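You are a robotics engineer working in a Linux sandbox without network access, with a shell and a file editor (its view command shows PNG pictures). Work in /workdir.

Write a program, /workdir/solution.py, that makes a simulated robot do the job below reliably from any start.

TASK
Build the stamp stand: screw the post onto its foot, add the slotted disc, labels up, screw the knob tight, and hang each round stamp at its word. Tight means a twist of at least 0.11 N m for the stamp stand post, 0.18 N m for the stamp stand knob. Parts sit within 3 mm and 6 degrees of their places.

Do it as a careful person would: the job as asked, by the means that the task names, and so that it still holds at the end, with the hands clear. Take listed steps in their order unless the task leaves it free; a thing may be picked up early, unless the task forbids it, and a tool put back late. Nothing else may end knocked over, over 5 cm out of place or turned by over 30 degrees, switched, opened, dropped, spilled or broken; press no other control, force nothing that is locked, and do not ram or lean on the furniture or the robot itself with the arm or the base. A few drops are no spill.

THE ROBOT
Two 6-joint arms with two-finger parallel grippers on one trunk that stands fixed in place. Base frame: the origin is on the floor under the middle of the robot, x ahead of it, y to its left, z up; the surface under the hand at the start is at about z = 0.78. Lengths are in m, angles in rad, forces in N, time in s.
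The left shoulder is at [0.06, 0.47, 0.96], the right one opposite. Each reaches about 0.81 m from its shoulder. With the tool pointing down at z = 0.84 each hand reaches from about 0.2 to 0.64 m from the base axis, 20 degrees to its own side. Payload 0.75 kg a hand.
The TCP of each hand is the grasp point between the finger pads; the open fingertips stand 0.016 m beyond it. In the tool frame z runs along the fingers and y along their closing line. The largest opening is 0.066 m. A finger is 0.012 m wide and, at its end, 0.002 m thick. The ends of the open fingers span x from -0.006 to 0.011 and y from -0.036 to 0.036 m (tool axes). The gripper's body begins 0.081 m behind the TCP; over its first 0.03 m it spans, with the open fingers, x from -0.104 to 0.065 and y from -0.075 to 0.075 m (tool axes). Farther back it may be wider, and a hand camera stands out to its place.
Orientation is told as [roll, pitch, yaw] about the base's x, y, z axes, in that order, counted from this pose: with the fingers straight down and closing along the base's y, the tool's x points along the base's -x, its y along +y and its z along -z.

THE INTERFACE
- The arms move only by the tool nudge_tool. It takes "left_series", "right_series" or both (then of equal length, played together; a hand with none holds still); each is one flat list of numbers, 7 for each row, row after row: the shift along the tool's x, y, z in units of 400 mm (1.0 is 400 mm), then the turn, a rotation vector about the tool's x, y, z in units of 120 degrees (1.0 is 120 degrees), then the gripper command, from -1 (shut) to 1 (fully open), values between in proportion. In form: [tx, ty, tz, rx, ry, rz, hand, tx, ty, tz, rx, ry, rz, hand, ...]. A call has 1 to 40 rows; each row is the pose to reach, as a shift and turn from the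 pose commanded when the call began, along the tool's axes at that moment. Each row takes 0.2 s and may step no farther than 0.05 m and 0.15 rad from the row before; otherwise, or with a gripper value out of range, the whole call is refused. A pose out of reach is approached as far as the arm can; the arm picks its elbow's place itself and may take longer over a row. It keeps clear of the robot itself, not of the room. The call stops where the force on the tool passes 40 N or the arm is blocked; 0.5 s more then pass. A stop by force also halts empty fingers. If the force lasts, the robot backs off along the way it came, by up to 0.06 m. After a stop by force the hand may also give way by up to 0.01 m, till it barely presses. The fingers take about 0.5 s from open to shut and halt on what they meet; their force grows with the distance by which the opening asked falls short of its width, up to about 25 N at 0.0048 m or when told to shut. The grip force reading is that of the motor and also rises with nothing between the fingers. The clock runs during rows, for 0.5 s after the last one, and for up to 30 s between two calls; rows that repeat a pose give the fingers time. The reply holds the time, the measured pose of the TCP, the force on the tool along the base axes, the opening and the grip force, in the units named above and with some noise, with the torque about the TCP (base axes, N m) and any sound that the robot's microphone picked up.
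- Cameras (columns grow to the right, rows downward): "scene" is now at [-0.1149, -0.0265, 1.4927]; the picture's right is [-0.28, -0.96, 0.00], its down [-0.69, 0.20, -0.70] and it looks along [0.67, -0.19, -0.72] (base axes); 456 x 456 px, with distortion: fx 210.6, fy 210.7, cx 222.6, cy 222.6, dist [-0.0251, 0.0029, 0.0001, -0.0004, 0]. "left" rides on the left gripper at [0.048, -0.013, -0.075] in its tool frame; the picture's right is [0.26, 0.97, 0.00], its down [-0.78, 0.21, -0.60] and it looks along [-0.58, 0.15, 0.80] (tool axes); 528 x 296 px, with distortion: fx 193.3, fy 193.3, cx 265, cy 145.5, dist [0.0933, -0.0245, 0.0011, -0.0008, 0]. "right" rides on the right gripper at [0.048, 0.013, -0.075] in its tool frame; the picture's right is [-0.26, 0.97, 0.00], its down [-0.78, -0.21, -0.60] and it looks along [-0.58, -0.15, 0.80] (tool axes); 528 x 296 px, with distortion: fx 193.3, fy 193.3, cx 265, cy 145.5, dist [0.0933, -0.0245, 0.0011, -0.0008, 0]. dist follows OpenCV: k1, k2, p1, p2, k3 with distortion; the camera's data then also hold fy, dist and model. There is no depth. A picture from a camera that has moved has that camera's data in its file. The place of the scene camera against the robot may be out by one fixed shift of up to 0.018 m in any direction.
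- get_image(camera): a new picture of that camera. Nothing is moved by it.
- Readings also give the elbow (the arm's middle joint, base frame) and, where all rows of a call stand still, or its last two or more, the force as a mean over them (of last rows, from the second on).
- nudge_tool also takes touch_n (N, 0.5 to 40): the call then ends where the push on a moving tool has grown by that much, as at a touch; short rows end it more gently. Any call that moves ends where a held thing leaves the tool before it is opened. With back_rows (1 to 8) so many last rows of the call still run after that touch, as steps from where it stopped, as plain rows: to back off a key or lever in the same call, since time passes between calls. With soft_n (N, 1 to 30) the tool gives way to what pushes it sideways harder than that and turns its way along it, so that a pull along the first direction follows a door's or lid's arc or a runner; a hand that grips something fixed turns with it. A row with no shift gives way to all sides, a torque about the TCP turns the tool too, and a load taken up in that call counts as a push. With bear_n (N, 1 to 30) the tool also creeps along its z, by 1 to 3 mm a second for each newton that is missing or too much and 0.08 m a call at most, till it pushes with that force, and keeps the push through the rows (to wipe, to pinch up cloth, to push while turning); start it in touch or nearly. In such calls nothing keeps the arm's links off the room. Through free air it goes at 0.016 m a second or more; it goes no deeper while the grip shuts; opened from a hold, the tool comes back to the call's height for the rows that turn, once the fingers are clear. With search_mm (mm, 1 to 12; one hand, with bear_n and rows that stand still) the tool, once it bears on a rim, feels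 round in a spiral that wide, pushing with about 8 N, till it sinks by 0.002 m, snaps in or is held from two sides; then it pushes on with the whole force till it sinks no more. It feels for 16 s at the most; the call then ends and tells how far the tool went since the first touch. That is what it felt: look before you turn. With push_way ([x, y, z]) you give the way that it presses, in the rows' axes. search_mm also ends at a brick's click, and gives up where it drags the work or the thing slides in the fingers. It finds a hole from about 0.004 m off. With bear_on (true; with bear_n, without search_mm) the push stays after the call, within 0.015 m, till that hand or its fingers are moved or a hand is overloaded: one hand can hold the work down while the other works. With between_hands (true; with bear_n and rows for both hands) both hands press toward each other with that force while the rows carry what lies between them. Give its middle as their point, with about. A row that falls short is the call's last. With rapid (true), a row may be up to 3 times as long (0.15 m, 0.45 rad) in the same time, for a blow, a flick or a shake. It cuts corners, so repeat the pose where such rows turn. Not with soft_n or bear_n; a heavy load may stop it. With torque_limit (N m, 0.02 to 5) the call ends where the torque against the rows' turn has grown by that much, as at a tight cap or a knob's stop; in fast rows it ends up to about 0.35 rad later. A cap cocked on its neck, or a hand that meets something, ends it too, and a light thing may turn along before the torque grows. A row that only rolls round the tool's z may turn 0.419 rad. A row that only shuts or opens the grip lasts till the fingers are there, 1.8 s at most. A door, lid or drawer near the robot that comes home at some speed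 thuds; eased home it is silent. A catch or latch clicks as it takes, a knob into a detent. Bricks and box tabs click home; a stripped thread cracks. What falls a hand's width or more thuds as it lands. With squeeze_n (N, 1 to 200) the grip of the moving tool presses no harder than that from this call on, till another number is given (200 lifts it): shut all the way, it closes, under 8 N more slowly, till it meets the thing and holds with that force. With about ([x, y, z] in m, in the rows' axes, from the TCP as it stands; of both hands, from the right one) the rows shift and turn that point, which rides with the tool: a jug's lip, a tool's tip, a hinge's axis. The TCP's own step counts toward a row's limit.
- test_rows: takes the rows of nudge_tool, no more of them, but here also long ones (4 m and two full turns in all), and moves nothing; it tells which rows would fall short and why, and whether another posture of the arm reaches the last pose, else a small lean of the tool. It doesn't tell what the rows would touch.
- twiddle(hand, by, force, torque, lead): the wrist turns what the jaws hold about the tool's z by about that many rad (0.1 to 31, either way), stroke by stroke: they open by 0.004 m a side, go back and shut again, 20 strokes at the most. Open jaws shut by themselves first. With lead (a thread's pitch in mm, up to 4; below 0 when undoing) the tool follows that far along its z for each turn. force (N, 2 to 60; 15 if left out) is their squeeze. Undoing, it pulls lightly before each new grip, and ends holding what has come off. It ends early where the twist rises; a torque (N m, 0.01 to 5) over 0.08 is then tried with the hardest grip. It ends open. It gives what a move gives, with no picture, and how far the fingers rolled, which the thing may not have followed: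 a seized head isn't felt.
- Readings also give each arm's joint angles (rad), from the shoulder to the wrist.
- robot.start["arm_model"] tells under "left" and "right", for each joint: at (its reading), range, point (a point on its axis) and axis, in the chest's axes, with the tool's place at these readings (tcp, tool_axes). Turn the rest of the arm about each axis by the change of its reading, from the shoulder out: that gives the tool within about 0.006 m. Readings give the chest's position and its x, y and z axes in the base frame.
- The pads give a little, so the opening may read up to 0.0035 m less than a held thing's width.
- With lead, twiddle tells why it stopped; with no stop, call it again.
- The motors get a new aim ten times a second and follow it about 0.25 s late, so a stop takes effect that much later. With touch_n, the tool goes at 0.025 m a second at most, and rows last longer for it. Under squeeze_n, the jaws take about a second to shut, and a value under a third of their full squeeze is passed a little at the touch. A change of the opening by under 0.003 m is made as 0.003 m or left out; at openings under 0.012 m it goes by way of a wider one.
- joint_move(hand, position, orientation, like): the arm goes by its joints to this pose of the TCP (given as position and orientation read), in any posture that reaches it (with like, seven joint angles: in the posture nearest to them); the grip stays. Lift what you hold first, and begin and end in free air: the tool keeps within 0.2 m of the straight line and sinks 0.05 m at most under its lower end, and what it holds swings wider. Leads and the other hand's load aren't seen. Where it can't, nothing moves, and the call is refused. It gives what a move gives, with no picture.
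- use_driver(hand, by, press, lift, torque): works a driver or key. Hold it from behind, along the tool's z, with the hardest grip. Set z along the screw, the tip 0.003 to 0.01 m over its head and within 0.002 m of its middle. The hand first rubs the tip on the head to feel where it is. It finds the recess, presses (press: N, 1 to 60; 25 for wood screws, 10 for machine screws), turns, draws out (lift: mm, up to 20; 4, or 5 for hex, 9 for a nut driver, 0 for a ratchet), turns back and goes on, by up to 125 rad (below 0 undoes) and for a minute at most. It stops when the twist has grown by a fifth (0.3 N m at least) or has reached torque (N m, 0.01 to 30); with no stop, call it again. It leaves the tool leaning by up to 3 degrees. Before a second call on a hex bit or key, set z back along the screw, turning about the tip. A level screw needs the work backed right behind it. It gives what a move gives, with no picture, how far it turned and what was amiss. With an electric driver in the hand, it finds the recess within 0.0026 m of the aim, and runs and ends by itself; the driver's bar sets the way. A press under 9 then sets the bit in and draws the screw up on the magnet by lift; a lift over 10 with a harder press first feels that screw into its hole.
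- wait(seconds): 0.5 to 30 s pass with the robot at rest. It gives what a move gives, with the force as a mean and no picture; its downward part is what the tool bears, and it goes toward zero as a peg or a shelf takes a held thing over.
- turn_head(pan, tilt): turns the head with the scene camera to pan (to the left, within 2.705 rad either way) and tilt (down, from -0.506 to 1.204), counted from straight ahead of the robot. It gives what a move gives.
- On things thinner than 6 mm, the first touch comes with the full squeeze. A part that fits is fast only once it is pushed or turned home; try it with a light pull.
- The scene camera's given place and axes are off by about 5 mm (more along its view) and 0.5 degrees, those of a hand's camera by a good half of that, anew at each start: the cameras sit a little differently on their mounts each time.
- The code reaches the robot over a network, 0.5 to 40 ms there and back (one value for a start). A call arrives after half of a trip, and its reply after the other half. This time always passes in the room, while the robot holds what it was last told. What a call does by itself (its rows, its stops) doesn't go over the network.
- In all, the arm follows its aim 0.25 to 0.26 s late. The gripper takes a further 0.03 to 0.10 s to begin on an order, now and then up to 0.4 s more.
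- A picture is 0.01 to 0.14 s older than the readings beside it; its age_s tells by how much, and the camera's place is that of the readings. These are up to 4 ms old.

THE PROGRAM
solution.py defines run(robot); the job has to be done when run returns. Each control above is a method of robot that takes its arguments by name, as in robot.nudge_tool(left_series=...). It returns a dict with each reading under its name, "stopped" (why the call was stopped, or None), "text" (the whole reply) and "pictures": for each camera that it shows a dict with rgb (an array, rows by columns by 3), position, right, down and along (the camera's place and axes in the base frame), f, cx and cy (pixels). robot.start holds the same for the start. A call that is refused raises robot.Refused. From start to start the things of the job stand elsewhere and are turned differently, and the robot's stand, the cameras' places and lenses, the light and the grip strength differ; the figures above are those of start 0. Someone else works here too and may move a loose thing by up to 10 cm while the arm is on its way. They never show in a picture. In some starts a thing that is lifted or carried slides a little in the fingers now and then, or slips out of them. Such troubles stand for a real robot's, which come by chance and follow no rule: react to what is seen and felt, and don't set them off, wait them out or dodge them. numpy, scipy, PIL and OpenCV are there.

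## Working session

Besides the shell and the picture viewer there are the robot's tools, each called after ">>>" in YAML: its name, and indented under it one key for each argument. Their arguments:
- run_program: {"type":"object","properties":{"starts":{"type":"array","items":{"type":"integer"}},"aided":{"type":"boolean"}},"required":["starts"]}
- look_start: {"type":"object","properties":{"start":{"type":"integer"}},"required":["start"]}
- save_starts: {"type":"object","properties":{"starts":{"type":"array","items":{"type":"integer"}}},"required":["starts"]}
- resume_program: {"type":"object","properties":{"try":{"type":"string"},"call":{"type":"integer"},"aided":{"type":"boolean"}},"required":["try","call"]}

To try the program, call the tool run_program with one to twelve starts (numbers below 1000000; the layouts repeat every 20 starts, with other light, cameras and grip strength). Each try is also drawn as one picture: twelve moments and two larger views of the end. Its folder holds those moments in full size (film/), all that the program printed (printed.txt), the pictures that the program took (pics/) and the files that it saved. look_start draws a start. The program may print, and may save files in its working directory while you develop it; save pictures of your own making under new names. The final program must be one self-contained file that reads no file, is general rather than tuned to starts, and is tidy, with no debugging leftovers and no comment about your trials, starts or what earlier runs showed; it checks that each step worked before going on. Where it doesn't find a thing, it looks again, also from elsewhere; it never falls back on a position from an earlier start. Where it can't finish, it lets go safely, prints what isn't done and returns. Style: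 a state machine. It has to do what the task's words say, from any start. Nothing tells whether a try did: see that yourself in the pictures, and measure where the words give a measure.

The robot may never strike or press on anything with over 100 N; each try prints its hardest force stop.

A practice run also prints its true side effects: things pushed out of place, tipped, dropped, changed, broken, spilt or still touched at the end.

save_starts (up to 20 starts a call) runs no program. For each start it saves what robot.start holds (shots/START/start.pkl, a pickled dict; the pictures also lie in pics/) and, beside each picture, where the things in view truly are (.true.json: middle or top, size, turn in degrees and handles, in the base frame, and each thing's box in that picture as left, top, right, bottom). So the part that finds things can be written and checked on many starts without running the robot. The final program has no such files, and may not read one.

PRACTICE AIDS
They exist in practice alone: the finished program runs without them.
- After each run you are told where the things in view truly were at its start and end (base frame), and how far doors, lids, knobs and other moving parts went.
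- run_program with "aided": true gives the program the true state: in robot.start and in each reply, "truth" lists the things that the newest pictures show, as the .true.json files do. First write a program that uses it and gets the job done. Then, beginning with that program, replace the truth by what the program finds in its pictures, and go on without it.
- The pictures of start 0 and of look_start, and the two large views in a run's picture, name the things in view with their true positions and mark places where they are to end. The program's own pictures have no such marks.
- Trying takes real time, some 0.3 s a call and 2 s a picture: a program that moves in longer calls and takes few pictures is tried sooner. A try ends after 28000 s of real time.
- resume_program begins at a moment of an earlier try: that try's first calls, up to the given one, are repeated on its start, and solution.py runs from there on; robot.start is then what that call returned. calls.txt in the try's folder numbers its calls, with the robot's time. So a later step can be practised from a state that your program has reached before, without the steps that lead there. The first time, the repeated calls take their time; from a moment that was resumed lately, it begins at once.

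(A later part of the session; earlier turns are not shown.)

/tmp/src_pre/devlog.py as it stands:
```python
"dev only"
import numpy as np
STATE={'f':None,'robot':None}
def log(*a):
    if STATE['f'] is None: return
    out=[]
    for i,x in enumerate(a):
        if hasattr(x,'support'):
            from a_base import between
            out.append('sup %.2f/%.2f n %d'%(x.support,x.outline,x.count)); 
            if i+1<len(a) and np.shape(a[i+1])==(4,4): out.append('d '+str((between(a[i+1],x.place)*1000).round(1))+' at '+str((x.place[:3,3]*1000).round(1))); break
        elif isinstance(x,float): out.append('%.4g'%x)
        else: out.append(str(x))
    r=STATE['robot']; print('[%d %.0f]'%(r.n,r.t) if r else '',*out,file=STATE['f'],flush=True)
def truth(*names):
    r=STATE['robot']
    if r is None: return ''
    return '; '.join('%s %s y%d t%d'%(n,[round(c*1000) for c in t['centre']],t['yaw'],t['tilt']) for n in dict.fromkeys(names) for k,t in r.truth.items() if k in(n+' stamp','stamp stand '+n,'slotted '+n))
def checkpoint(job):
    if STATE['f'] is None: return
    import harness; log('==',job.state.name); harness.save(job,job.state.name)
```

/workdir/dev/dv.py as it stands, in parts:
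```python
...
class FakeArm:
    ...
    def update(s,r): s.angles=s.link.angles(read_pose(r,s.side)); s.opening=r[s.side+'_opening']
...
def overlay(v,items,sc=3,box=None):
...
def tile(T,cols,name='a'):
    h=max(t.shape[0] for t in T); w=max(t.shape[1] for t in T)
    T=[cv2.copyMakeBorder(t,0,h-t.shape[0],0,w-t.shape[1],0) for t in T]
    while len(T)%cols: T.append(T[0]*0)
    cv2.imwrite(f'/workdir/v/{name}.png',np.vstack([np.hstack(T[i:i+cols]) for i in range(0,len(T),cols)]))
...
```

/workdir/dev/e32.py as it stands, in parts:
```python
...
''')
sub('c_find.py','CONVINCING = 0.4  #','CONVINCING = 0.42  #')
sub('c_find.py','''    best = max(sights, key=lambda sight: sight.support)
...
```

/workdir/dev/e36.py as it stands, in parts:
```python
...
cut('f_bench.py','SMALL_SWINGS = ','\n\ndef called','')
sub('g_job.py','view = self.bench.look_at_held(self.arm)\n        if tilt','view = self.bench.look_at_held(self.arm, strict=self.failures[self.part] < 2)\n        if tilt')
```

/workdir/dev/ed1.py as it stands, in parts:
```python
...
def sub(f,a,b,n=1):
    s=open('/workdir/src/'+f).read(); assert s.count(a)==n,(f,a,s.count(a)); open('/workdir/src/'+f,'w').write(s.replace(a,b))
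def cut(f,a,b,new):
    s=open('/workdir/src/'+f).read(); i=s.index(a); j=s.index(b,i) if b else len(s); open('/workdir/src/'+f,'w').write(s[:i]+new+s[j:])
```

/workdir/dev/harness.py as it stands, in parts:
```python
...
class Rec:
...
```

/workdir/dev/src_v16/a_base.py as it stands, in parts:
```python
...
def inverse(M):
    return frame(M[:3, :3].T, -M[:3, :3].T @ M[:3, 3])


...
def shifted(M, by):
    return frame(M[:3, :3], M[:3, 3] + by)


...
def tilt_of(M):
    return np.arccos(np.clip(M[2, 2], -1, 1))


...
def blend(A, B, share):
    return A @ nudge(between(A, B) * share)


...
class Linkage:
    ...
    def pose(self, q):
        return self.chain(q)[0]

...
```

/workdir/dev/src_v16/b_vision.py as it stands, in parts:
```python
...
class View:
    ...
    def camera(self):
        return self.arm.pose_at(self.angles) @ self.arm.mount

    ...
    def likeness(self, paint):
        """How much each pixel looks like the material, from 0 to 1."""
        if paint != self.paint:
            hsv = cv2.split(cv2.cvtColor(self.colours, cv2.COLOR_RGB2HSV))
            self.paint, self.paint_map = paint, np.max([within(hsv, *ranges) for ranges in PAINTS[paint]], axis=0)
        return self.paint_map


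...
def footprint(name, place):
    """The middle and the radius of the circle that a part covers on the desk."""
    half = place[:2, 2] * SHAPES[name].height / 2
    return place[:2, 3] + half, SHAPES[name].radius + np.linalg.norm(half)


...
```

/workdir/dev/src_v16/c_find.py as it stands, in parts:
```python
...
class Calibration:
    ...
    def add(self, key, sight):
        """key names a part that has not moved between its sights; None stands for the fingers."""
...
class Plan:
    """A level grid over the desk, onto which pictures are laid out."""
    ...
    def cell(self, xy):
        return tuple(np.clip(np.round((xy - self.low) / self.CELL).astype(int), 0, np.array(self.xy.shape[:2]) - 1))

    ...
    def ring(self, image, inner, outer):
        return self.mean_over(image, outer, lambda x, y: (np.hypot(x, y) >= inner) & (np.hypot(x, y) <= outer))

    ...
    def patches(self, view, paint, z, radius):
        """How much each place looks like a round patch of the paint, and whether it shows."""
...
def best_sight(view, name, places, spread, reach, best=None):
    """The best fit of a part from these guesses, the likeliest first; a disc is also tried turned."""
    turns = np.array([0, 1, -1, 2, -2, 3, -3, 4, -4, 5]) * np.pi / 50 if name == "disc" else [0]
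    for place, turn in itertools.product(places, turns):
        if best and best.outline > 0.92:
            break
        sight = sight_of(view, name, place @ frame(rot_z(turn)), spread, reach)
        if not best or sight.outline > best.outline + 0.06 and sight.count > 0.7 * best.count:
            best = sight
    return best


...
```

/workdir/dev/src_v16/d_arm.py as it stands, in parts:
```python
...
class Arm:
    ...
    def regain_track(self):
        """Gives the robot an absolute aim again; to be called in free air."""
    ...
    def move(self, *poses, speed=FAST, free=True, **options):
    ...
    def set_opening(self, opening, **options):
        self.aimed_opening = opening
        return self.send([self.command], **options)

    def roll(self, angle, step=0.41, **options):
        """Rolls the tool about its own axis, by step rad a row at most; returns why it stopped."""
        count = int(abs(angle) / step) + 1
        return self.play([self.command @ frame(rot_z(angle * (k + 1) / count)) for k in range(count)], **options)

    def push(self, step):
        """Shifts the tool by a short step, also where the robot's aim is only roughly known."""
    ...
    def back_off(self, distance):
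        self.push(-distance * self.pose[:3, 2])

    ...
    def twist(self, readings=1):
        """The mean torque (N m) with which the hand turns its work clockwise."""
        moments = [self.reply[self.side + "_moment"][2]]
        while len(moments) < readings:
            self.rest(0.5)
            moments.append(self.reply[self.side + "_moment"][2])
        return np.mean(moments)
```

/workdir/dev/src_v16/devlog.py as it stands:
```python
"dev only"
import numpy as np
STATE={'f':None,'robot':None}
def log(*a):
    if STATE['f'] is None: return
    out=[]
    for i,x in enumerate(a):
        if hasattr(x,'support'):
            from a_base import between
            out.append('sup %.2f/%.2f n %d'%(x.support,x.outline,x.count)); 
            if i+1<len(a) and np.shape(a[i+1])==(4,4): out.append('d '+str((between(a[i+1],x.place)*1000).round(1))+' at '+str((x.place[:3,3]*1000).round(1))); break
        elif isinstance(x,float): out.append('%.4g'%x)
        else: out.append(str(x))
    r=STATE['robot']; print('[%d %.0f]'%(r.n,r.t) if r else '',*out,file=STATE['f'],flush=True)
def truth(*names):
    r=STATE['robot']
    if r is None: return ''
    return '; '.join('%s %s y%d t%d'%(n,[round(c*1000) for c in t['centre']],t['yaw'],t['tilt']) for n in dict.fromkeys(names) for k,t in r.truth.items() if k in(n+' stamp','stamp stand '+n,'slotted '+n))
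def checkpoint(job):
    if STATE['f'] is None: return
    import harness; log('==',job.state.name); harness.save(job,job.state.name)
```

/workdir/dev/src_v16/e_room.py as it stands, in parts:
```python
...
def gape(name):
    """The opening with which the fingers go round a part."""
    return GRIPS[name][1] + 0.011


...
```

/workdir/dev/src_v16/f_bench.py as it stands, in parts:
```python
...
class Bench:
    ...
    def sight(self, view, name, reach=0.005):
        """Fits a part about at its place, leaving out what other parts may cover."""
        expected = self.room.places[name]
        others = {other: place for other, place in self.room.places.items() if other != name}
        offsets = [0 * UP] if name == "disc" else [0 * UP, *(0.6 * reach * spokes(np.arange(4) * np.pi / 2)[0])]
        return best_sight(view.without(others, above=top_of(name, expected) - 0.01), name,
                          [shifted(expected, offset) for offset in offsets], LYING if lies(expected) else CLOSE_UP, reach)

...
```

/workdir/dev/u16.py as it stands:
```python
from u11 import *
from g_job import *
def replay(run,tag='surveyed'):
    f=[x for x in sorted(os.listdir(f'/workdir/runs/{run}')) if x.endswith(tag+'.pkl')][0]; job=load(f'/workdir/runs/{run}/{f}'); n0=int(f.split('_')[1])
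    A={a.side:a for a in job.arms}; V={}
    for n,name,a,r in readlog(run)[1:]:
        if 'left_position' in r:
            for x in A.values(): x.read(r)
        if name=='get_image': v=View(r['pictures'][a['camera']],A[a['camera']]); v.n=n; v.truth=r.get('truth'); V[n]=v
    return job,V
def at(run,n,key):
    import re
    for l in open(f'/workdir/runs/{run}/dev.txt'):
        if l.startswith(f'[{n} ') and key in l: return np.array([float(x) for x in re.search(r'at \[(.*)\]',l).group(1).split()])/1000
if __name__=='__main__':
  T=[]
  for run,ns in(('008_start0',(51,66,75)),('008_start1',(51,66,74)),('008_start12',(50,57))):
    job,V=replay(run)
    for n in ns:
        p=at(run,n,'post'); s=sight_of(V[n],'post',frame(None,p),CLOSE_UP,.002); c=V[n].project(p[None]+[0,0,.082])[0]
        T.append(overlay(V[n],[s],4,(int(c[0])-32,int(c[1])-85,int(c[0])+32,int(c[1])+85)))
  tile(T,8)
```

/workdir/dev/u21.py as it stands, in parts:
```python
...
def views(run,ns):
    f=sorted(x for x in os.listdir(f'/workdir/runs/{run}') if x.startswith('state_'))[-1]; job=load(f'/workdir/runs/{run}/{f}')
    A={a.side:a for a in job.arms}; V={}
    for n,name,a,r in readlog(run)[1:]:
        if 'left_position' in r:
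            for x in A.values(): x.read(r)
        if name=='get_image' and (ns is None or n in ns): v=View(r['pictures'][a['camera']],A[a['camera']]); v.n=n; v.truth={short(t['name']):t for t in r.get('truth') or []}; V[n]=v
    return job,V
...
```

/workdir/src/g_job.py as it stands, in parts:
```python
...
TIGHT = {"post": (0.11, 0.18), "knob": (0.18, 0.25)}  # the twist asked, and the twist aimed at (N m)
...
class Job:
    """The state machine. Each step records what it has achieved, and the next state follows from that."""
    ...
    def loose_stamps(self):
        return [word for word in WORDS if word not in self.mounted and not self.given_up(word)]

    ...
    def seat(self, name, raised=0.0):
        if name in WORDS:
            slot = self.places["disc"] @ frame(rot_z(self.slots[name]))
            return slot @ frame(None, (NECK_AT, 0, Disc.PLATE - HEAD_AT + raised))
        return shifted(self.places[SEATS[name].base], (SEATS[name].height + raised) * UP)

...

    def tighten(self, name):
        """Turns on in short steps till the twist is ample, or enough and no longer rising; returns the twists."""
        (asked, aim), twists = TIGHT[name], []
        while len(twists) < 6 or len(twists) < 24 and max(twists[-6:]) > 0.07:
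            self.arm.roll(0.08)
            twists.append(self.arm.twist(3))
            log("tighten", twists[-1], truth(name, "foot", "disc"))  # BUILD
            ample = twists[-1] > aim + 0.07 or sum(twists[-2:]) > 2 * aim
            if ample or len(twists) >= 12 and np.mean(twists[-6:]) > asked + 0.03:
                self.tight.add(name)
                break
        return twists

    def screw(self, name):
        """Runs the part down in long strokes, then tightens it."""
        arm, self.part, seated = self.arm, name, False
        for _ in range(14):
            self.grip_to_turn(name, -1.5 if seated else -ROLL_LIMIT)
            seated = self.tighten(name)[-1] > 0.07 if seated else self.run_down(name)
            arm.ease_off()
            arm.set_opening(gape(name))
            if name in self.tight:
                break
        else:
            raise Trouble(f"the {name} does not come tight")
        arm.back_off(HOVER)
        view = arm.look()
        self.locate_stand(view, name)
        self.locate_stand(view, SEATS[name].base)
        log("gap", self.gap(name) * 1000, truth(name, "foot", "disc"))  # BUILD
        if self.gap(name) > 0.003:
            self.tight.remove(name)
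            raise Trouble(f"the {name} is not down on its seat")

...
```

```bash
cd /workdir/dev; python3 - <<'E'
from ed1 import *
sub('c_find.py','''    """The best fit of a part from these guesses, the likeliest first; a disc is also tried turned."""
''','''    """The best fit of a part from these guesses, the likeliest first; a disc is also tried turned."""
    def score(sight):
        return sight.outline - 0.8 * tilt_of(inverse(places[0]) @ sight.place)
''')
sub('c_find.py','sight.outline > best.outline + 0.06 and','score(sight) > score(best) + 0.06 and')
cut('g_job.py','    def tighten(self, name):','    def screw(self','''    def tighten(self, name):
        """Turns on in short steps till the twist is ample, or stays enough as the fingers slide; returns the twists."""
        (asked, aim), twists = TIGHT[name], []
        while len(twists) < 8 or len(twists) < 30 and max(twists[-6:]) > 0.07:
            self.arm.roll(0.06)
            twists.append(self.arm.twist(3))
            log("tighten", twists[-1], truth(name, "foot", "disc"))  # BUILD
            ample = twists[-1] > aim + 0.05 or sum(twists[-2:]) > 2 * aim
            if ample or len(twists) >= 14 and np.mean(twists[len(twists) // 2:]) > asked + 0.4 / len(twists):
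                self.tight.add(name)
                break
        return twists

''')
sub('g_job.py','''            arm.back_off(HOVER)
            arm.regain_track()
''','''            arm.push(HOVER * (UP if arm.held else -arm.pose[:3, 2]))
            arm.regain_track()
''')
E
cat u23.py; python3 u23.py 013_start14 014_start14 2>&1 | head -30; grep -n "TROUBLE\|==" ../runs/013_start14/dev.txt | head -40
```

```text
"list jumps of things in the truth"
from harness import *
import glob
for run in sys.argv[1:]:
    last={}; print(run); tcp={}
    for n,name,a,r in readlog(run):
        if 'right_position' in r: tcp={h:(np.array(r[h+'_position']),r[h+'_opening']) for h in('left','right')}
        for t in r.get('truth') or []:
            c=np.array(t['centre']); k=t['name']
            if not('stand' in k or 'slotted' in k or k.split()[0] in 'void rush due posted sent copy audit draft final credit'.split()): continue
            if k in last:
                d=np.linalg.norm(c-last[k][0]); near=min(np.linalg.norm(c-p) for p,o in tcp.values() if o<.036) if any(o<.036 for p,o in tcp.values()) else 1
                if d>.012 and near>.09: print('  ',last[k][1],'->',n,'t=%.0f'%r.get('time_s',0),k,last[k][0]*1000,c*1000,t['tilt'],'tcp',[(p*1000).round() for p,o in tcp.values()])
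            last[k]=(c,n)
013_start14
   125 -> 126 t=213 slotted disc [ 361. -564.  790.] [ 399. -632.  790.] 0 tcp [array([ 270.,  360., 1052.]), array([ 364., -564.,  842.])]
014_start14
   66 -> 67 t=128 stamp stand post [ 315. -302.  872.] [ 223. -329.  813.] 144 tcp [array([ 270.,  361., 1052.]), array([ 313., -302.,  898.])]
   67 -> 68 t=130 stamp stand post [ 223. -329.  813.] [ 228. -373.  790.] 90 tcp [array([ 270.,  361., 1052.]), array([ 301., -310.,  936.])]
1:[0 0] == SURVEY
26:[46 74] == PLACE_POST
38:[63 122] == SCREW_POST
56:[125 206] == PLACE_DISC
```

```bash
cd /workdir/dev; cat > inject.py <<'E'
"dev only: exercises the recovery by wrong beliefs and by dropping parts"
import sys; sys.path.insert(0,'/workdir/dev')
from harness import *
import devlog,g_job
from g_job import *
def wrong(job,names,rng,main):
    here=job.places[main][:2,3]; others=[(m,r) for n,p in job.places.items() if n not in names for m,r in [footprint(n,p)]]
    for k in range(400):
        a=rng.uniform(0,7); d=rng.uniform(.03,.1)*np.array([np.cos(a),np.sin(a)]); xy=here+d
        rad=max(SHAPES[n].radius for n in names)
        if all(np.linalg.norm(xy-m)>r+rad+.012 for m,r in others) and .24<xy[0]<job.room.back-rad+.01 and (main!='foot' or np.linalg.norm(xy-[.06,-.47])<.53):
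            for n in names: job.places[n]=shifted(job.places[n],np.r_[d,0])
            devlog.log('WRONG',main,d*1000); return
def beliefs(plan,seed):
    "plan: list of (state name, part); 'stamp' is whichever is gripped next"
    rng=np.random.default_rng(seed); plan=list(plan); cp=g_job.checkpoint
    def hook(job):
        for s,n in plan:
            if s==job.state.name:
                plan.remove((s,n))
                if n=='stand': wrong(job,['foot',*job.mounted],rng,'foot')
                elif n=='stamp':
                    w=sorted(job.loose_stamps(),key=job.distance)[0]; wrong(job,[w],rng,w)
                elif n: wrong(job,[n],rng,n)
                break
        cp(job)
    g_job.checkpoint=hook
def drops(names,share=.3):
    names=list(names); move=Arm.move
    def new(arm,*poses,**k):
        key='stamp' if arm.held in WORDS else arm.held
        if len(poses)==3 and key and names and key==names[0].strip('-'):
            if names.pop(0)[0]!='-':
                move(arm,poses[0],blend(poses[0],poses[1],share)); devlog.log('DROP',arm.held); arm.set_opening(gape(arm.held)); arm.set_opening(0.0); poses=poses[1:]
        return move(arm,*poses,**k)
    Arm.move=new
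def go(robot):
    robot=Rec(robot); devlog.STATE.update(f=open('dev.txt','w'),robot=robot)
    job=Job(robot)
    try: job.run()
    except Exception: print(traceback.format_exc()[-900:])
E
cat > ../solution.py <<'E'
import sys; sys.path.insert(0,'/workdir/dev')
from inject import *
def run(robot):
    seed=int(abs(robot.start['right_position'][0])*1e4+abs(robot.start['left_position'][1])*1e4)
    beliefs([('PLACE_POST','post'),('PLACE_POST','stand'),('PLACE_DISC','disc'),('PLACE_DISC','stand'),('PLACE_KNOB','knob'),('PLACE_KNOB','stand'),('HANG_STAMP','stamp'),('HANG_STAMP','stand'),('HANG_STAMP',None),('HANG_STAMP','stamp')],seed)
    go(robot)
E
```

```text
(no output)
```

>>> run_program:
  starts: [14,61,73,78]
  aided: true

```text
start 14: the program ran to its end; ended at 1391 s after 744 calls; force stops 0; side effects: none; picture: runs/017_start14/film.png
truly, at the start (base frame, m): stamp stand foot middle [0.312, -0.305, 0.797], turned 1.0 degrees; slotted disc middle [0.361, -0.564, 0.79], turned -38.0 degrees; void stamp middle [0.365, -0.18, 0.814], turned -69.0 degrees; rush stamp middle [0.437, -0.301, 0.814], turned -121.0 degrees; due stamp middle [0.4, -0.05, 0.814], turned -85.0 degrees; posted stamp middle [0.258, -0.404, 0.814], turned -108.0 degrees; sent stamp middle [0.449, -0.105, 0.814], turned -68.0 degrees; copy stamp middle [0.437, -0.367, 0.814], turned -93.0 degrees; audit stamp middle [0.259, -0.031, 0.814], turned -173.0 degrees; draft stamp middle [0.312, -0.397, 0.814], turned -68.0 degrees; final stamp middle [0.264, -0.13, 0.814], turned -42.0 degrees; credit stamp middle [0.336, -0.076, 0.814], turned -112.0 degrees; stamp stand post middle [0.467, 0.041, 0.838], turned -61.0 degrees; stamp stand knob middle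 [0.301, 0.028, 0.789], turned 73.0 degrees; postal scale tare key middle [0.502, 0.405, 0.81], slid to -0.0 (shut 0.0, open 0.002); postal scale middle [0.58, 0.46, 0.799], turned -90.0 degrees
truly, at the end (base frame, m): stamp stand foot middle [0.311, -0.304, 0.797], turned 2.0 degrees; slotted disc middle [0.311, -0.305, 0.897], turned 14.0 degrees; void stamp middle [0.328, -0.369, 0.876], turned 9.0 degrees; rush stamp middle [0.362, -0.348, 0.876], turned 162.0 degrees; due stamp middle [0.378, -0.309, 0.876], turned -109.0 degrees; posted stamp middle [0.369, -0.268, 0.876], turned -78.0 degrees; sent stamp middle [0.337, -0.243, 0.876], turned -86.0 degrees; copy stamp middle [0.295, -0.24, 0.876], turned 41.0 degrees; audit stamp middle [0.261, -0.262, 0.876], turned -177.0 degrees; draft stamp middle [0.245, -0.3, 0.876], turned 49.0 degrees; final stamp middle [0.255, -0.34, 0.876], turned 143.0 degrees; credit stamp middle [0.286, -0.367, 0.876], turned 113.0 degrees; stamp stand knob middle [0.311, -0.304, 0.916], turned 109.0 degrees; postal scale tare key middle [0.502, 0.405, 0.81], slid to -0.0 (shut 0.0, open 0.002); rubber stamp middle [0.54, -0.44, 0.817], turned -90.0 degrees; rubber stamp middle [0.54, -0.36, 0.817], turned -94.0 degrees
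truly, parts that move: postal scale tare key slides from 0 (shut) to 2 (open) mm: -0 at the start, -0 to -0 on the way, -0 at the end; seal embosser lever turns from 0 (shut) to 50 (open) degrees: -0 at the start, -0 to -0 on the way, -0 at the end; badge slot punch lever turns from 0 (shut) to 50 (open) degrees: -0 at the start, -0 to -0 on the way, -0 at the end
PLACE_POST: the post is not where it was
PLACE_POST: the foot is not where it was
PLACE_DISC: the disc is not where it was
PLACE_DISC: the post is not where it was
PLACE_KNOB: the knob is not where it was
PLACE_KNOB: the disc is not where it was
HANG_STAMP: the posted stamp is not where it was
HANG_STAMP: the disc is not where it was
HANG_STAMP: the void stamp does not lie in the fingers as it was gripped
HANG_STAMP: the posted stamp is not where it was
The stamp stand is built.

start 61: the program ran to its end; ended at 744 s after 386 calls; force stops 0; side effects: none; picture: runs/017_start61/film.png
truly, at the start (base frame, m): stamp stand foot middle [0.395, -0.201, 0.797], turned -86.0 degrees; slotted disc middle [0.359, -0.538, 0.79], turned 153.0 degrees; void stamp middle [0.255, -0.18, 0.814], turned -66.0 degrees; rush stamp middle [0.4, -0.319, 0.814], turned -72.0 degrees; due stamp middle [0.324, -0.021, 0.814], turned -86.0 degrees; posted stamp middle [0.288, -0.328, 0.814], turned -71.0 degrees; sent stamp middle [0.388, -0.096, 0.814], turned -142.0 degrees; copy stamp middle [0.441, -0.381, 0.814], turned 21.0 degrees; audit stamp middle [0.275, -0.038, 0.814], turned 96.0 degrees; draft stamp middle [0.277, -0.235, 0.814], turned -151.0 degrees; final stamp middle [0.332, -0.096, 0.814], turned -150.0 degrees; credit stamp middle [0.263, 0.022, 0.814], turned 52.0 degrees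; stamp stand post middle [0.363, 0.108, 0.838], turned -92.0 degrees; stamp stand knob middle [0.305, 0.105, 0.789], turned -85.0 degrees; seal embosser lever middle [0.609, -0.04, 0.899], turned to -0.0 degrees (shut 0.0, open 50.0); rubber stamp middle [0.54, -0.39, 0.817], turned -90.0 degrees
truly, at the end (base frame, m): stamp stand foot middle [0.394, -0.201, 0.797], turned -86.0 degrees; slotted disc middle [0.395, -0.201, 0.897], turned -164.0 degrees; void stamp middle [0.255, -0.18, 0.814], turned -66.0 degrees; rush stamp middle [0.4, -0.319, 0.814], turned -72.0 degrees; due stamp middle [0.324, -0.021, 0.814], turned -86.0 degrees; posted stamp middle [0.288, -0.328, 0.814], turned -71.0 degrees; sent stamp middle [0.383, -0.041, 0.814], turned -108.0 degrees; copy stamp middle [0.441, -0.381, 0.814], turned 21.0 degrees; audit stamp middle [0.275, -0.038, 0.814], turned 96.0 degrees; draft stamp middle [0.277, -0.235, 0.814], turned -151.0 degrees; final stamp middle [0.254, -0.089, 0.814], turned -141.0 degrees; credit stamp middle [0.263, 0.022, 0.814], turned 52.0 degrees; stamp stand post middle [0.394, -0.201, 0.86], turned -112.0 degrees; stamp stand knob middle [0.323, 0.028, 0.789], turned -83.0 degrees; postal scale tare key middle [0.502, 0.455, 0.81], slid to -0.0 (shut 0.0, open 0.002); blunt pencil middle [0.522, -0.553, 0.784], turned -92.0 degrees
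truly, parts that move: seal embosser lever turns from 0 (shut) to 50 (open) degrees: -0 at the start, -0 to -0 on the way, -0 at the end; badge slot punch lever turns from 0 (shut) to 50 (open) degrees: -0 at the start, -0 to -0 on the way, -0 at the end; postal scale tare key slides from 0 (shut) to 2 (open) mm: -0 at the start, -0 to -0 on the way, -0 at the end
PLACE_POST: the post is not where it was
PLACE_POST: the foot is not where it was
PLACE_DISC: the disc is not where it was
PLACE_DISC: the post is not where it was
PLACE_KNOB: the knob is not where it was
PLACE_KNOB: the disc is not where it was
There is no sign of the foot.
Not done: the knob is not in its place; the void stamp is not in its place; the rush stamp is not in its place; the due stamp is not in its place; the posted stamp is not in its place; the sent stamp is not in its place; the copy stamp is not in its place; the audit stamp is not in its place; the draft stamp is not in its place; the final stamp is not in its place; the credit stamp is not in its place; the knob is not tight.

start 73: the program ran to its end; ended at 885 s after 474 calls; force stops 0; side effects: none; picture: runs/017_start73/film.png
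truly, at the start (base frame, m): stamp stand foot middle [0.455, -0.229, 0.797], turned -147.0 degrees; slotted disc middle [0.403, -0.575, 0.79], turned 60.0 degrees; void stamp middle [0.345, -0.086, 0.814], turned -104.0 degrees; rush stamp middle [0.441, -0.375, 0.814], turned -98.0 degrees; due stamp middle [0.436, -0.104, 0.814], turned -115.0 degrees; posted stamp middle [0.319, -0.355, 0.814], turned -79.0 degrees; sent stamp middle [0.48, -0.017, 0.814], turned 176.0 degrees; copy stamp middle [0.51, -0.388, 0.814], turned -86.0 degrees; audit stamp middle [0.313, -0.03, 0.814], turned -125.0 degrees; draft stamp middle [0.386, -0.37, 0.814], turned -84.0 degrees; final stamp middle [0.309, -0.164, 0.814], turned 35.0 degrees; credit stamp middle [0.415, -0.042, 0.814], turned 132.0 degrees; stamp stand post middle [0.393, 0.074, 0.838], turned -90.0 degrees; stamp stand knob middle [0.384, 0.125, 0.789], turned 47.0 degrees; seal embosser lever middle [0.659, -0.04, 0.899], turned to -0.0 degrees (shut 0.0, open 50.0); rubber stamp middle [0.59, -0.31, 0.817], turned -94.0 degrees
truly, at the end (base frame, m): stamp stand foot middle [0.455, -0.229, 0.797], turned -147.0 degrees; slotted disc middle [0.455, -0.229, 0.897], turned 99.0 degrees; void stamp middle [0.345, -0.086, 0.814], turned -104.0 degrees; rush stamp middle [0.441, -0.375, 0.814], turned -98.0 degrees; due stamp middle [0.372, -0.046, 0.814], turned -90.0 degrees; posted stamp middle [0.319, -0.355, 0.814], turned -79.0 degrees; sent stamp middle [0.48, -0.017, 0.814], turned 176.0 degrees; copy stamp middle [0.51, -0.388, 0.814], turned -86.0 degrees; audit stamp middle [0.313, -0.03, 0.814], turned -125.0 degrees; draft stamp middle [0.386, -0.37, 0.814], turned -84.0 degrees; final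 stamp middle [0.309, -0.287, 0.814], turned 36.0 degrees; credit stamp middle [0.415, -0.042, 0.814], turned 132.0 degrees; stamp stand knob middle [0.384, 0.125, 0.789], turned 47.0 degrees; postal scale tare key middle [0.552, 0.455, 0.81], slid to -0.0 (shut 0.0, open 0.002); blunt pencil middle [0.572, -0.553, 0.784], turned -92.0 degrees; rubber stamp middle [0.59, -0.39, 0.817], turned -90.0 degrees
truly, parts that move: seal embosser lever turns from 0 (shut) to 50 (open) degrees: -0 at the start, -0 to -0 on the way, -0 at the end; badge slot punch lever turns from 0 (shut) to 50 (open) degrees: -0 at the start, -0 to -0 on the way, -0 at the end; postal scale tare key slides from 0 (shut) to 2 (open) mm: -0 at the start, -0 to -0 on the way, -0 at the end
PLACE_POST: the post is not where it was
PLACE_POST: the foot is not where it was
PLACE_DISC: the disc is not where it was
PLACE_DISC: the post is not where it was
PLACE_KNOB: the knob is not where it was
PLACE_KNOB: the disc is not where it was
There is no sign of the foot.
Not done: the knob is not in its place; the void stamp is not in its place; the rush stamp is not in its place; the due stamp is not in its place; the posted stamp is not in its place; the sent stamp is not in its place; the copy stamp is not in its place; the audit stamp is not in its place; the draft stamp is not in its place; the final stamp is not in its place; the credit stamp is not in its place; the knob is not tight.

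start 78: the program ran to its end; ended at 1397 s after 769 calls; force stops 0; side effects: none; picture: runs/017_start78/film.png
truly, at the start (base frame, m): stamp stand foot middle [0.422, -0.186, 0.797], turned 83.0 degrees; slotted disc middle [0.386, -0.501, 0.79], turned 87.0 degrees; void stamp middle [0.301, -0.126, 0.814], turned 120.0 degrees; rush stamp middle [0.454, -0.303, 0.814], turned 15.0 degrees; due stamp middle [0.368, -0.083, 0.814], turned -135.0 degrees; posted stamp middle [0.332, -0.357, 0.814], turned -155.0 degrees; sent stamp middle [0.48, -0.062, 0.814], turned -58.0 degrees; copy stamp middle [0.448, -0.36, 0.814], turned -95.0 degrees; audit stamp middle [0.328, 0.108, 0.814], turned -100.0 degrees; draft stamp middle [0.349, -0.294, 0.814], turned -57.0 degrees; final stamp middle [0.329, 0.017, 0.814], turned 160.0 degrees; credit stamp middle [0.412, 0.031, 0.814], turned -95.0 degrees; stamp stand post middle [0.444, 0.092, 0.838], turned -129.0 degrees; stamp stand knob middle [0.402, 0.145, 0.789], turned -33.0 degrees; rubber stamp middle [0.59, -0.26, 0.817], turned -94.0 degrees; rubber stamp middle [0.59, -0.34, 0.817], turned -90.0 degrees
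truly, at the end (base frame, m): stamp stand foot middle [0.422, -0.187, 0.797], turned 82.0 degrees; slotted disc middle [0.423, -0.186, 0.897], turned 123.0 degrees; void stamp middle [0.478, -0.15, 0.876], turned 145.0 degrees; rush stamp middle [0.447, -0.125, 0.876], turned 126.0 degrees; due stamp middle [0.407, -0.121, 0.876], turned -36.0 degrees; posted stamp middle [0.371, -0.143, 0.876], turned -56.0 degrees; sent stamp middle [0.356, -0.182, 0.876], turned -12.0 degrees; copy stamp middle [0.366, -0.221, 0.876], turned 78.0 degrees; audit stamp middle [0.399, -0.248, 0.876], turned 152.0 degrees; draft stamp middle [0.439, -0.252, 0.876], turned -14.0 degrees; final stamp middle [0.475, -0.228, 0.876], turned 128.0 degrees; credit stamp middle [0.489, -0.19, 0.876], turned -148.0 degrees; stamp stand post middle [0.422, -0.187, 0.86], turned -147.0 degrees; stamp stand knob middle [0.422, -0.187, 0.916], turned 15.0 degrees; blunt pencil middle [0.572, -0.503, 0.784], turned -92.0 degrees; postal scale tare key middle [0.552, 0.505, 0.81], slid to -0.0 (shut 0.0, open 0.002)
truly, parts that move: seal embosser lever turns from 0 (shut) to 50 (open) degrees: -0 at the start, -0 to -0 on the way, -0 at the end; badge slot punch lever turns from 0 (shut) to 50 (open) degrees: -0 at the start, -0 to -0 on the way, -0 at the end; postal scale tare key slides from 0 (shut) to 2 (open) mm: -0 at the start, -0 to -0 on the way, -0 at the end; top bench drawer near the corner slides from 0 (shut) to 390 (open) mm: 0 at the start, 0 to 0 on the way, 0 at the end
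PLACE_POST: the post is not where it was
PLACE_POST: the foot is not where it was
PLACE_DISC: the disc is not where it was
PLACE_DISC: the post is not where it was
PLACE_KNOB: the knob is not where it was
HANG_STAMP: the void stamp does not lie in the fingers as it was gripped
HANG_STAMP: the due stamp is not where it was
HANG_STAMP: the sent stamp is not where it was
The stamp stand is built.
```

```bash
cd /workdir; for s in 61 73; do grep -n "WRONG\|TROUBLE\|==\|stand by\|on stand\|refind\|closer" runs/017_start$s/dev.txt | cut -c1-200 | tail -22; done; for s in 14 78; do grep -A12 "WRONG" runs/017_start$s/dev.txt | grep -B8 -A3 "as it was gripped" | cut -c1-200; done
```

```text
149:[277 511] == RECOVER
150:[281 518] == SEARCH
151:[289 538] stand by knob 0 False knob [323, 28, 789] y-83 t0
152:[289 538] stand by disc 0.45445135 [ 0.4  -0.2   0.89] disc [395, -201, 897] y-164 t0
153:[289 538] == SEARCH
154:[298 566] on stand knob 0 knob [323, 28, 789] y-83 t0
155:[298 566] refind knob 0.6706736 [[0.   0.   1.  ]
157:[298 566] WRONG foot [-19.13  28.3 ]
158:[298 566] == PLACE_KNOB
165:[309 588] TROUBLE the disc is not where it was
166:[309 588] == RECOVER
167:[314 595] == SEARCH
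172:[322 615] stand by knob 0 False knob [363, -160, 1096] y49 t10
173:[322 615] stand by disc 0 False disc [395, -201, 897] y-164 t0
174:[322 615] stand by foot 0 False foot [394, -201, 797] y-86 t0
179:[331 640] stand by knob 0 False knob [242, -157, 1098] y49 t10
180:[331 640] stand by disc 0 False disc [395, -201, 897] y-164 t0
181:[331 640] stand by foot 0 False foot [394, -201, 797] y-86 t0
195:[375 719] stand by knob 0 False knob [391, -134, 999] y21 t10
196:[375 719] stand by disc 0 False disc [395, -201, 897] y-164 t0
197:[375 719] stand by foot 0 False foot [394, -201, 797] y-86 t0
198:[375 719] == FINISH
182:[364 651] == RECOVER
183:[368 657] == SEARCH
184:[376 677] stand by knob 0 False knob [384, 125, 789] y47 t0
185:[376 677] stand by disc 0.57115513 [ 0.45 -0.23  0.89] disc [455, -229, 897] y99 t0
186:[376 677] == SEARCH
187:[385 705] on stand knob 0 knob [384, 125, 789] y47 t0
188:[385 705] refind knob 0.914698 [[0.   0.   1.  ]
190:[385 705] WRONG foot [-31.78  20.29]
191:[385 705] == PLACE_KNOB
198:[397 730] TROUBLE the disc is not where it was
199:[397 730] == RECOVER
200:[402 737] == SEARCH
205:[410 756] stand by knob 0 False knob [411, -197, 1091] y151 t46
206:[410 756] stand by disc 0 False disc [455, -229, 897] y99 t0
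207:[410 756] stand by foot 0 False foot [455, -229, 797] y-147 t0
212:[419 782] stand by knob 0 False knob [294, -179, 1093] y149 t50
213:[419 782] stand by disc 0 False disc [455, -229, 897] y99 t0
214:[419 782] stand by foot 0 False foot [455, -229, 797] y-147 t0
228:[463 860] stand by knob 0 False knob [398, -132, 995] y128 t49
229:[463 860] stand by disc 0 False disc [455, -229, 897] y99 t0
230:[463 860] stand by foot 0 False foot [455, -229, 797] y-147 t0
231:[463 860] == FINISH
[508 890] hung rush [-0.7  -0.07  1.19] rush [447, -124, 876] y138 t0; disc [423, -186, 897] y123 t0
[508 890] WRONG foot [-46.74  23.83]
[508 890] == HANG_STAMP
[508 890] take void 0.2479 0
[510 894] locate void sup 0.81/0.89 n 67 d [-0.2  0.4 -0.1  6.2 -2.9  0. ] at [298.7 -55.4 780.7]
[512 897] locate void sup 0.85/0.99 n 74 d [ 0.2 -0.5 -0.3  2.5 -3.   0. ] at [299.2 -55.5 780.3]
[512 897] grip void [-0.1  -0.06 -0.03  0.77  2.85 -1.31] void [301, -55, 814] y95 t0
[516 906] held void sup 0.42/0.45 n 59 d [  3.3  -4.4   2.3  -6.  -30.    0.1] at [ 467.5 -108.6  876.7]
[516 906] TROUBLE the void stamp does not lie in the fingers as it was gripped
[516 906] == RECOVER
[523 919] held void sup 0.38/0.41 n 57 d [  3.1  -5.    4.4 -10.8 -57.3  -0.2] at [303.5 -51.1 824.5]
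[528 925] locate void sup 0.84/0.92 n 67 d [-2.  -3.2  0.2  0.1 -4.8  0. ] at [302.8 -56.6 780.2]
```

```bash
cd /workdir/dev; cat > m23.py <<'E'
from u21 import *
T=[]
for run,ns in(('017_start61',range(282,290)),('017_start61',range(315,323)),('017_start73',range(369,377))):
    job,V=views(run,ns); V=list(V.values()); t=V[0].truth['disc']; print(job.places['disc'][:3,3],job.places['post'][:3,3],job.seat('disc')[:3,3],t)
    plan=Plan(); base=job.seat('disc')[2,3]; c=plan.cell(np.array(t['centre'][:2])+.002)
    for v in V:
        sc,sh=plan.patches(v,'plate',base+.004,.084); like,shown=plan.lay(v,'plate',base+.004)
        print(v.n,sc[c],sh[c],plan.ring(shown,.021,.077)[c],plan.ring(shown,.094,.106)[c],v.camera[:3,3])
        T.append(np.vstack([overlay(v,[],.8),cv2.resize((np.dstack([v.likeness('plate')*v.clear]*2+[v.likeness('plate')])*255).astype(np.uint8),None,fx=.8,fy=.8)]))
tile(T,4)
E
rm -f ../v/a.png; python3 m23.py; sed -n '/^\[488/,/^\[530/p' ../runs/017_start78/dev.txt | head -5;  grep -B12 -A5 "as it was gripped" ../runs/017_start14/dev.txt | cut -c1-200
```

```text
[ 0.38 -0.17  0.89] [ 0.38 -0.17  0.8 ] [ 0.38 -0.17  0.89] {'name': 'slotted disc', 'centre': [0.395, -0.201, 0.897], 'size': [0.168, 0.167, 0.02], 'yaw': -164.0, 'tilt': 0, 'foot_top_z': [0.887, 0.907]}
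283 0.5631701 True 0.9289424 0.6355765 [ 0.4  -0.18  1.19]
285 0.53888994 True 0.93038917 0.63876945 [ 0.38 -0.2   1.19]
287 0.6078986 True 0.88639456 0.6079096 [ 0.38 -0.23  1.18]
289 0.72595763 True 0.9356319 0.63407916 [ 0.41 -0.2   1.19]
[ 0.38 -0.17  0.89] [ 0.38 -0.17  0.8 ] [ 0.38 -0.17  0.89] {'name': 'slotted disc', 'centre': [0.395, -0.201, 0.897], 'size': [0.168, 0.167, 0.02], 'yaw': -164.0, 'tilt': 0, 'foot_top_z': [0.887, 0.907]}
316 0.304925 True 0.8229517 0.6223222 [ 0.38 -0.16  1.19]
318 0.49230522 True 0.91732943 0.61866164 [ 0.36 -0.17  1.19]
320 0.46042556 True 0.7514395 0.5481922 [ 0.36 -0.2   1.18]
322 0.67821515 True 0.72140545 0.48864874 [ 0.39 -0.17  1.18]
[ 0.42 -0.21  0.89] [ 0.42 -0.21  0.8 ] [ 0.42 -0.21  0.89] {'name': 'slotted disc', 'centre': [0.455, -0.229, 0.897], 'size': [0.168, 0.167, 0.02], 'yaw': 99.0, 'tilt': 0, 'foot_top_z': [0.887, 0.907]}
370 0.57765007 True 0.88766634 0.61719835 [ 0.45 -0.22  1.19]
372 0.57571846 True 0.931684 0.6440863 [ 0.42 -0.24  1.18]
374 0.43525705 True 0.9362847 0.65095633 [ 0.43 -0.26  1.18]
376 0.64307195 True 0.90696615 0.64130527 [ 0.46 -0.23  1.19]
[497 897] == READ_LABELS
[500 908] held void sup 0.39/0.48 n 58 d [ 0.   0.3 -0.1 -2.6 12.4 -0.2] at [ 295.1 -304.   955.5]
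[502 913] held void sup 0.44/0.49 n 59 d [2.3 0.6 0.5 8.6 0.7 0. ] at [ 307.9 -313.7  956.3]
[504 918] held void sup 0.32/0.38 n 60 d [-0.1  1.6 -1.3 12.5  5.8  0. ] at [ 313.  -304.2  954.9]
[506 923] held void sup 0.30/0.37 n 59 d [-3.4  0.5 -0.1  4.8 21.8 -0. ] at [ 308.5 -293.4  956.3]
[506 923] locate disc sup 0.93/0.93 n 138 d [ 0.6  0.1  0.4 -3.3  3.1 20.2] at [ 305.7 -303.6  885. ]
[506 923] locate disc sup 0.93/0.94 n 152 d [ 0.5 -0.2  0.6  1.   0.4 -0.5] at [ 306.2 -303.8  885.6]
[506 923] locate disc sup 0.98/0.99 n 137 d [-0.3 -0.  -0.2  3.4  3.5 -1. ] at [ 305.9 -303.8  885.4]
[506 923] locate disc sup 0.88/0.90 n 149 d [-0.3 -0.3 -0.6  2.5  4.7 -0.9] at [ 305.6 -304.1  884.8]
[506 923] labels ['due', 'posted', 'sent', 'copy', 'audit', 'draft', 'final', 'credit', 'void', 'rush'] [0.87 0.91 0.8  0.8  0.87 0.85 0.63 0.91 0.7  0.58]
[506 923] == HANG_STAMP
[509 934] held void sup 0.28/0.32 n 58 d [ 0.1 -0.   0.2  4.7 14.2  0. ] at [ 330.6 -405.3  861.9]
[509 934] TROUBLE the void stamp does not lie in the fingers as it was gripped
[509 934] == RECOVER
[516 948] held void sup 0.29/0.32 n 54 d [  2.8  -1.7   2.  -13.2 -18.5   0.2] at [ 356.8 -177.3  822.5]
[521 954] locate void sup 0.78/0.85 n 73 d [ 2.7 -8.7  0.1  4.7  1.2  0. ] at [ 368.9 -183.3  780.1]
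[524 958] == SEARCH
[532 978] stand by knob 0.9302295 [ 0.3  -0.3   0.91] knob [311, -304, 916] y109 t0
```

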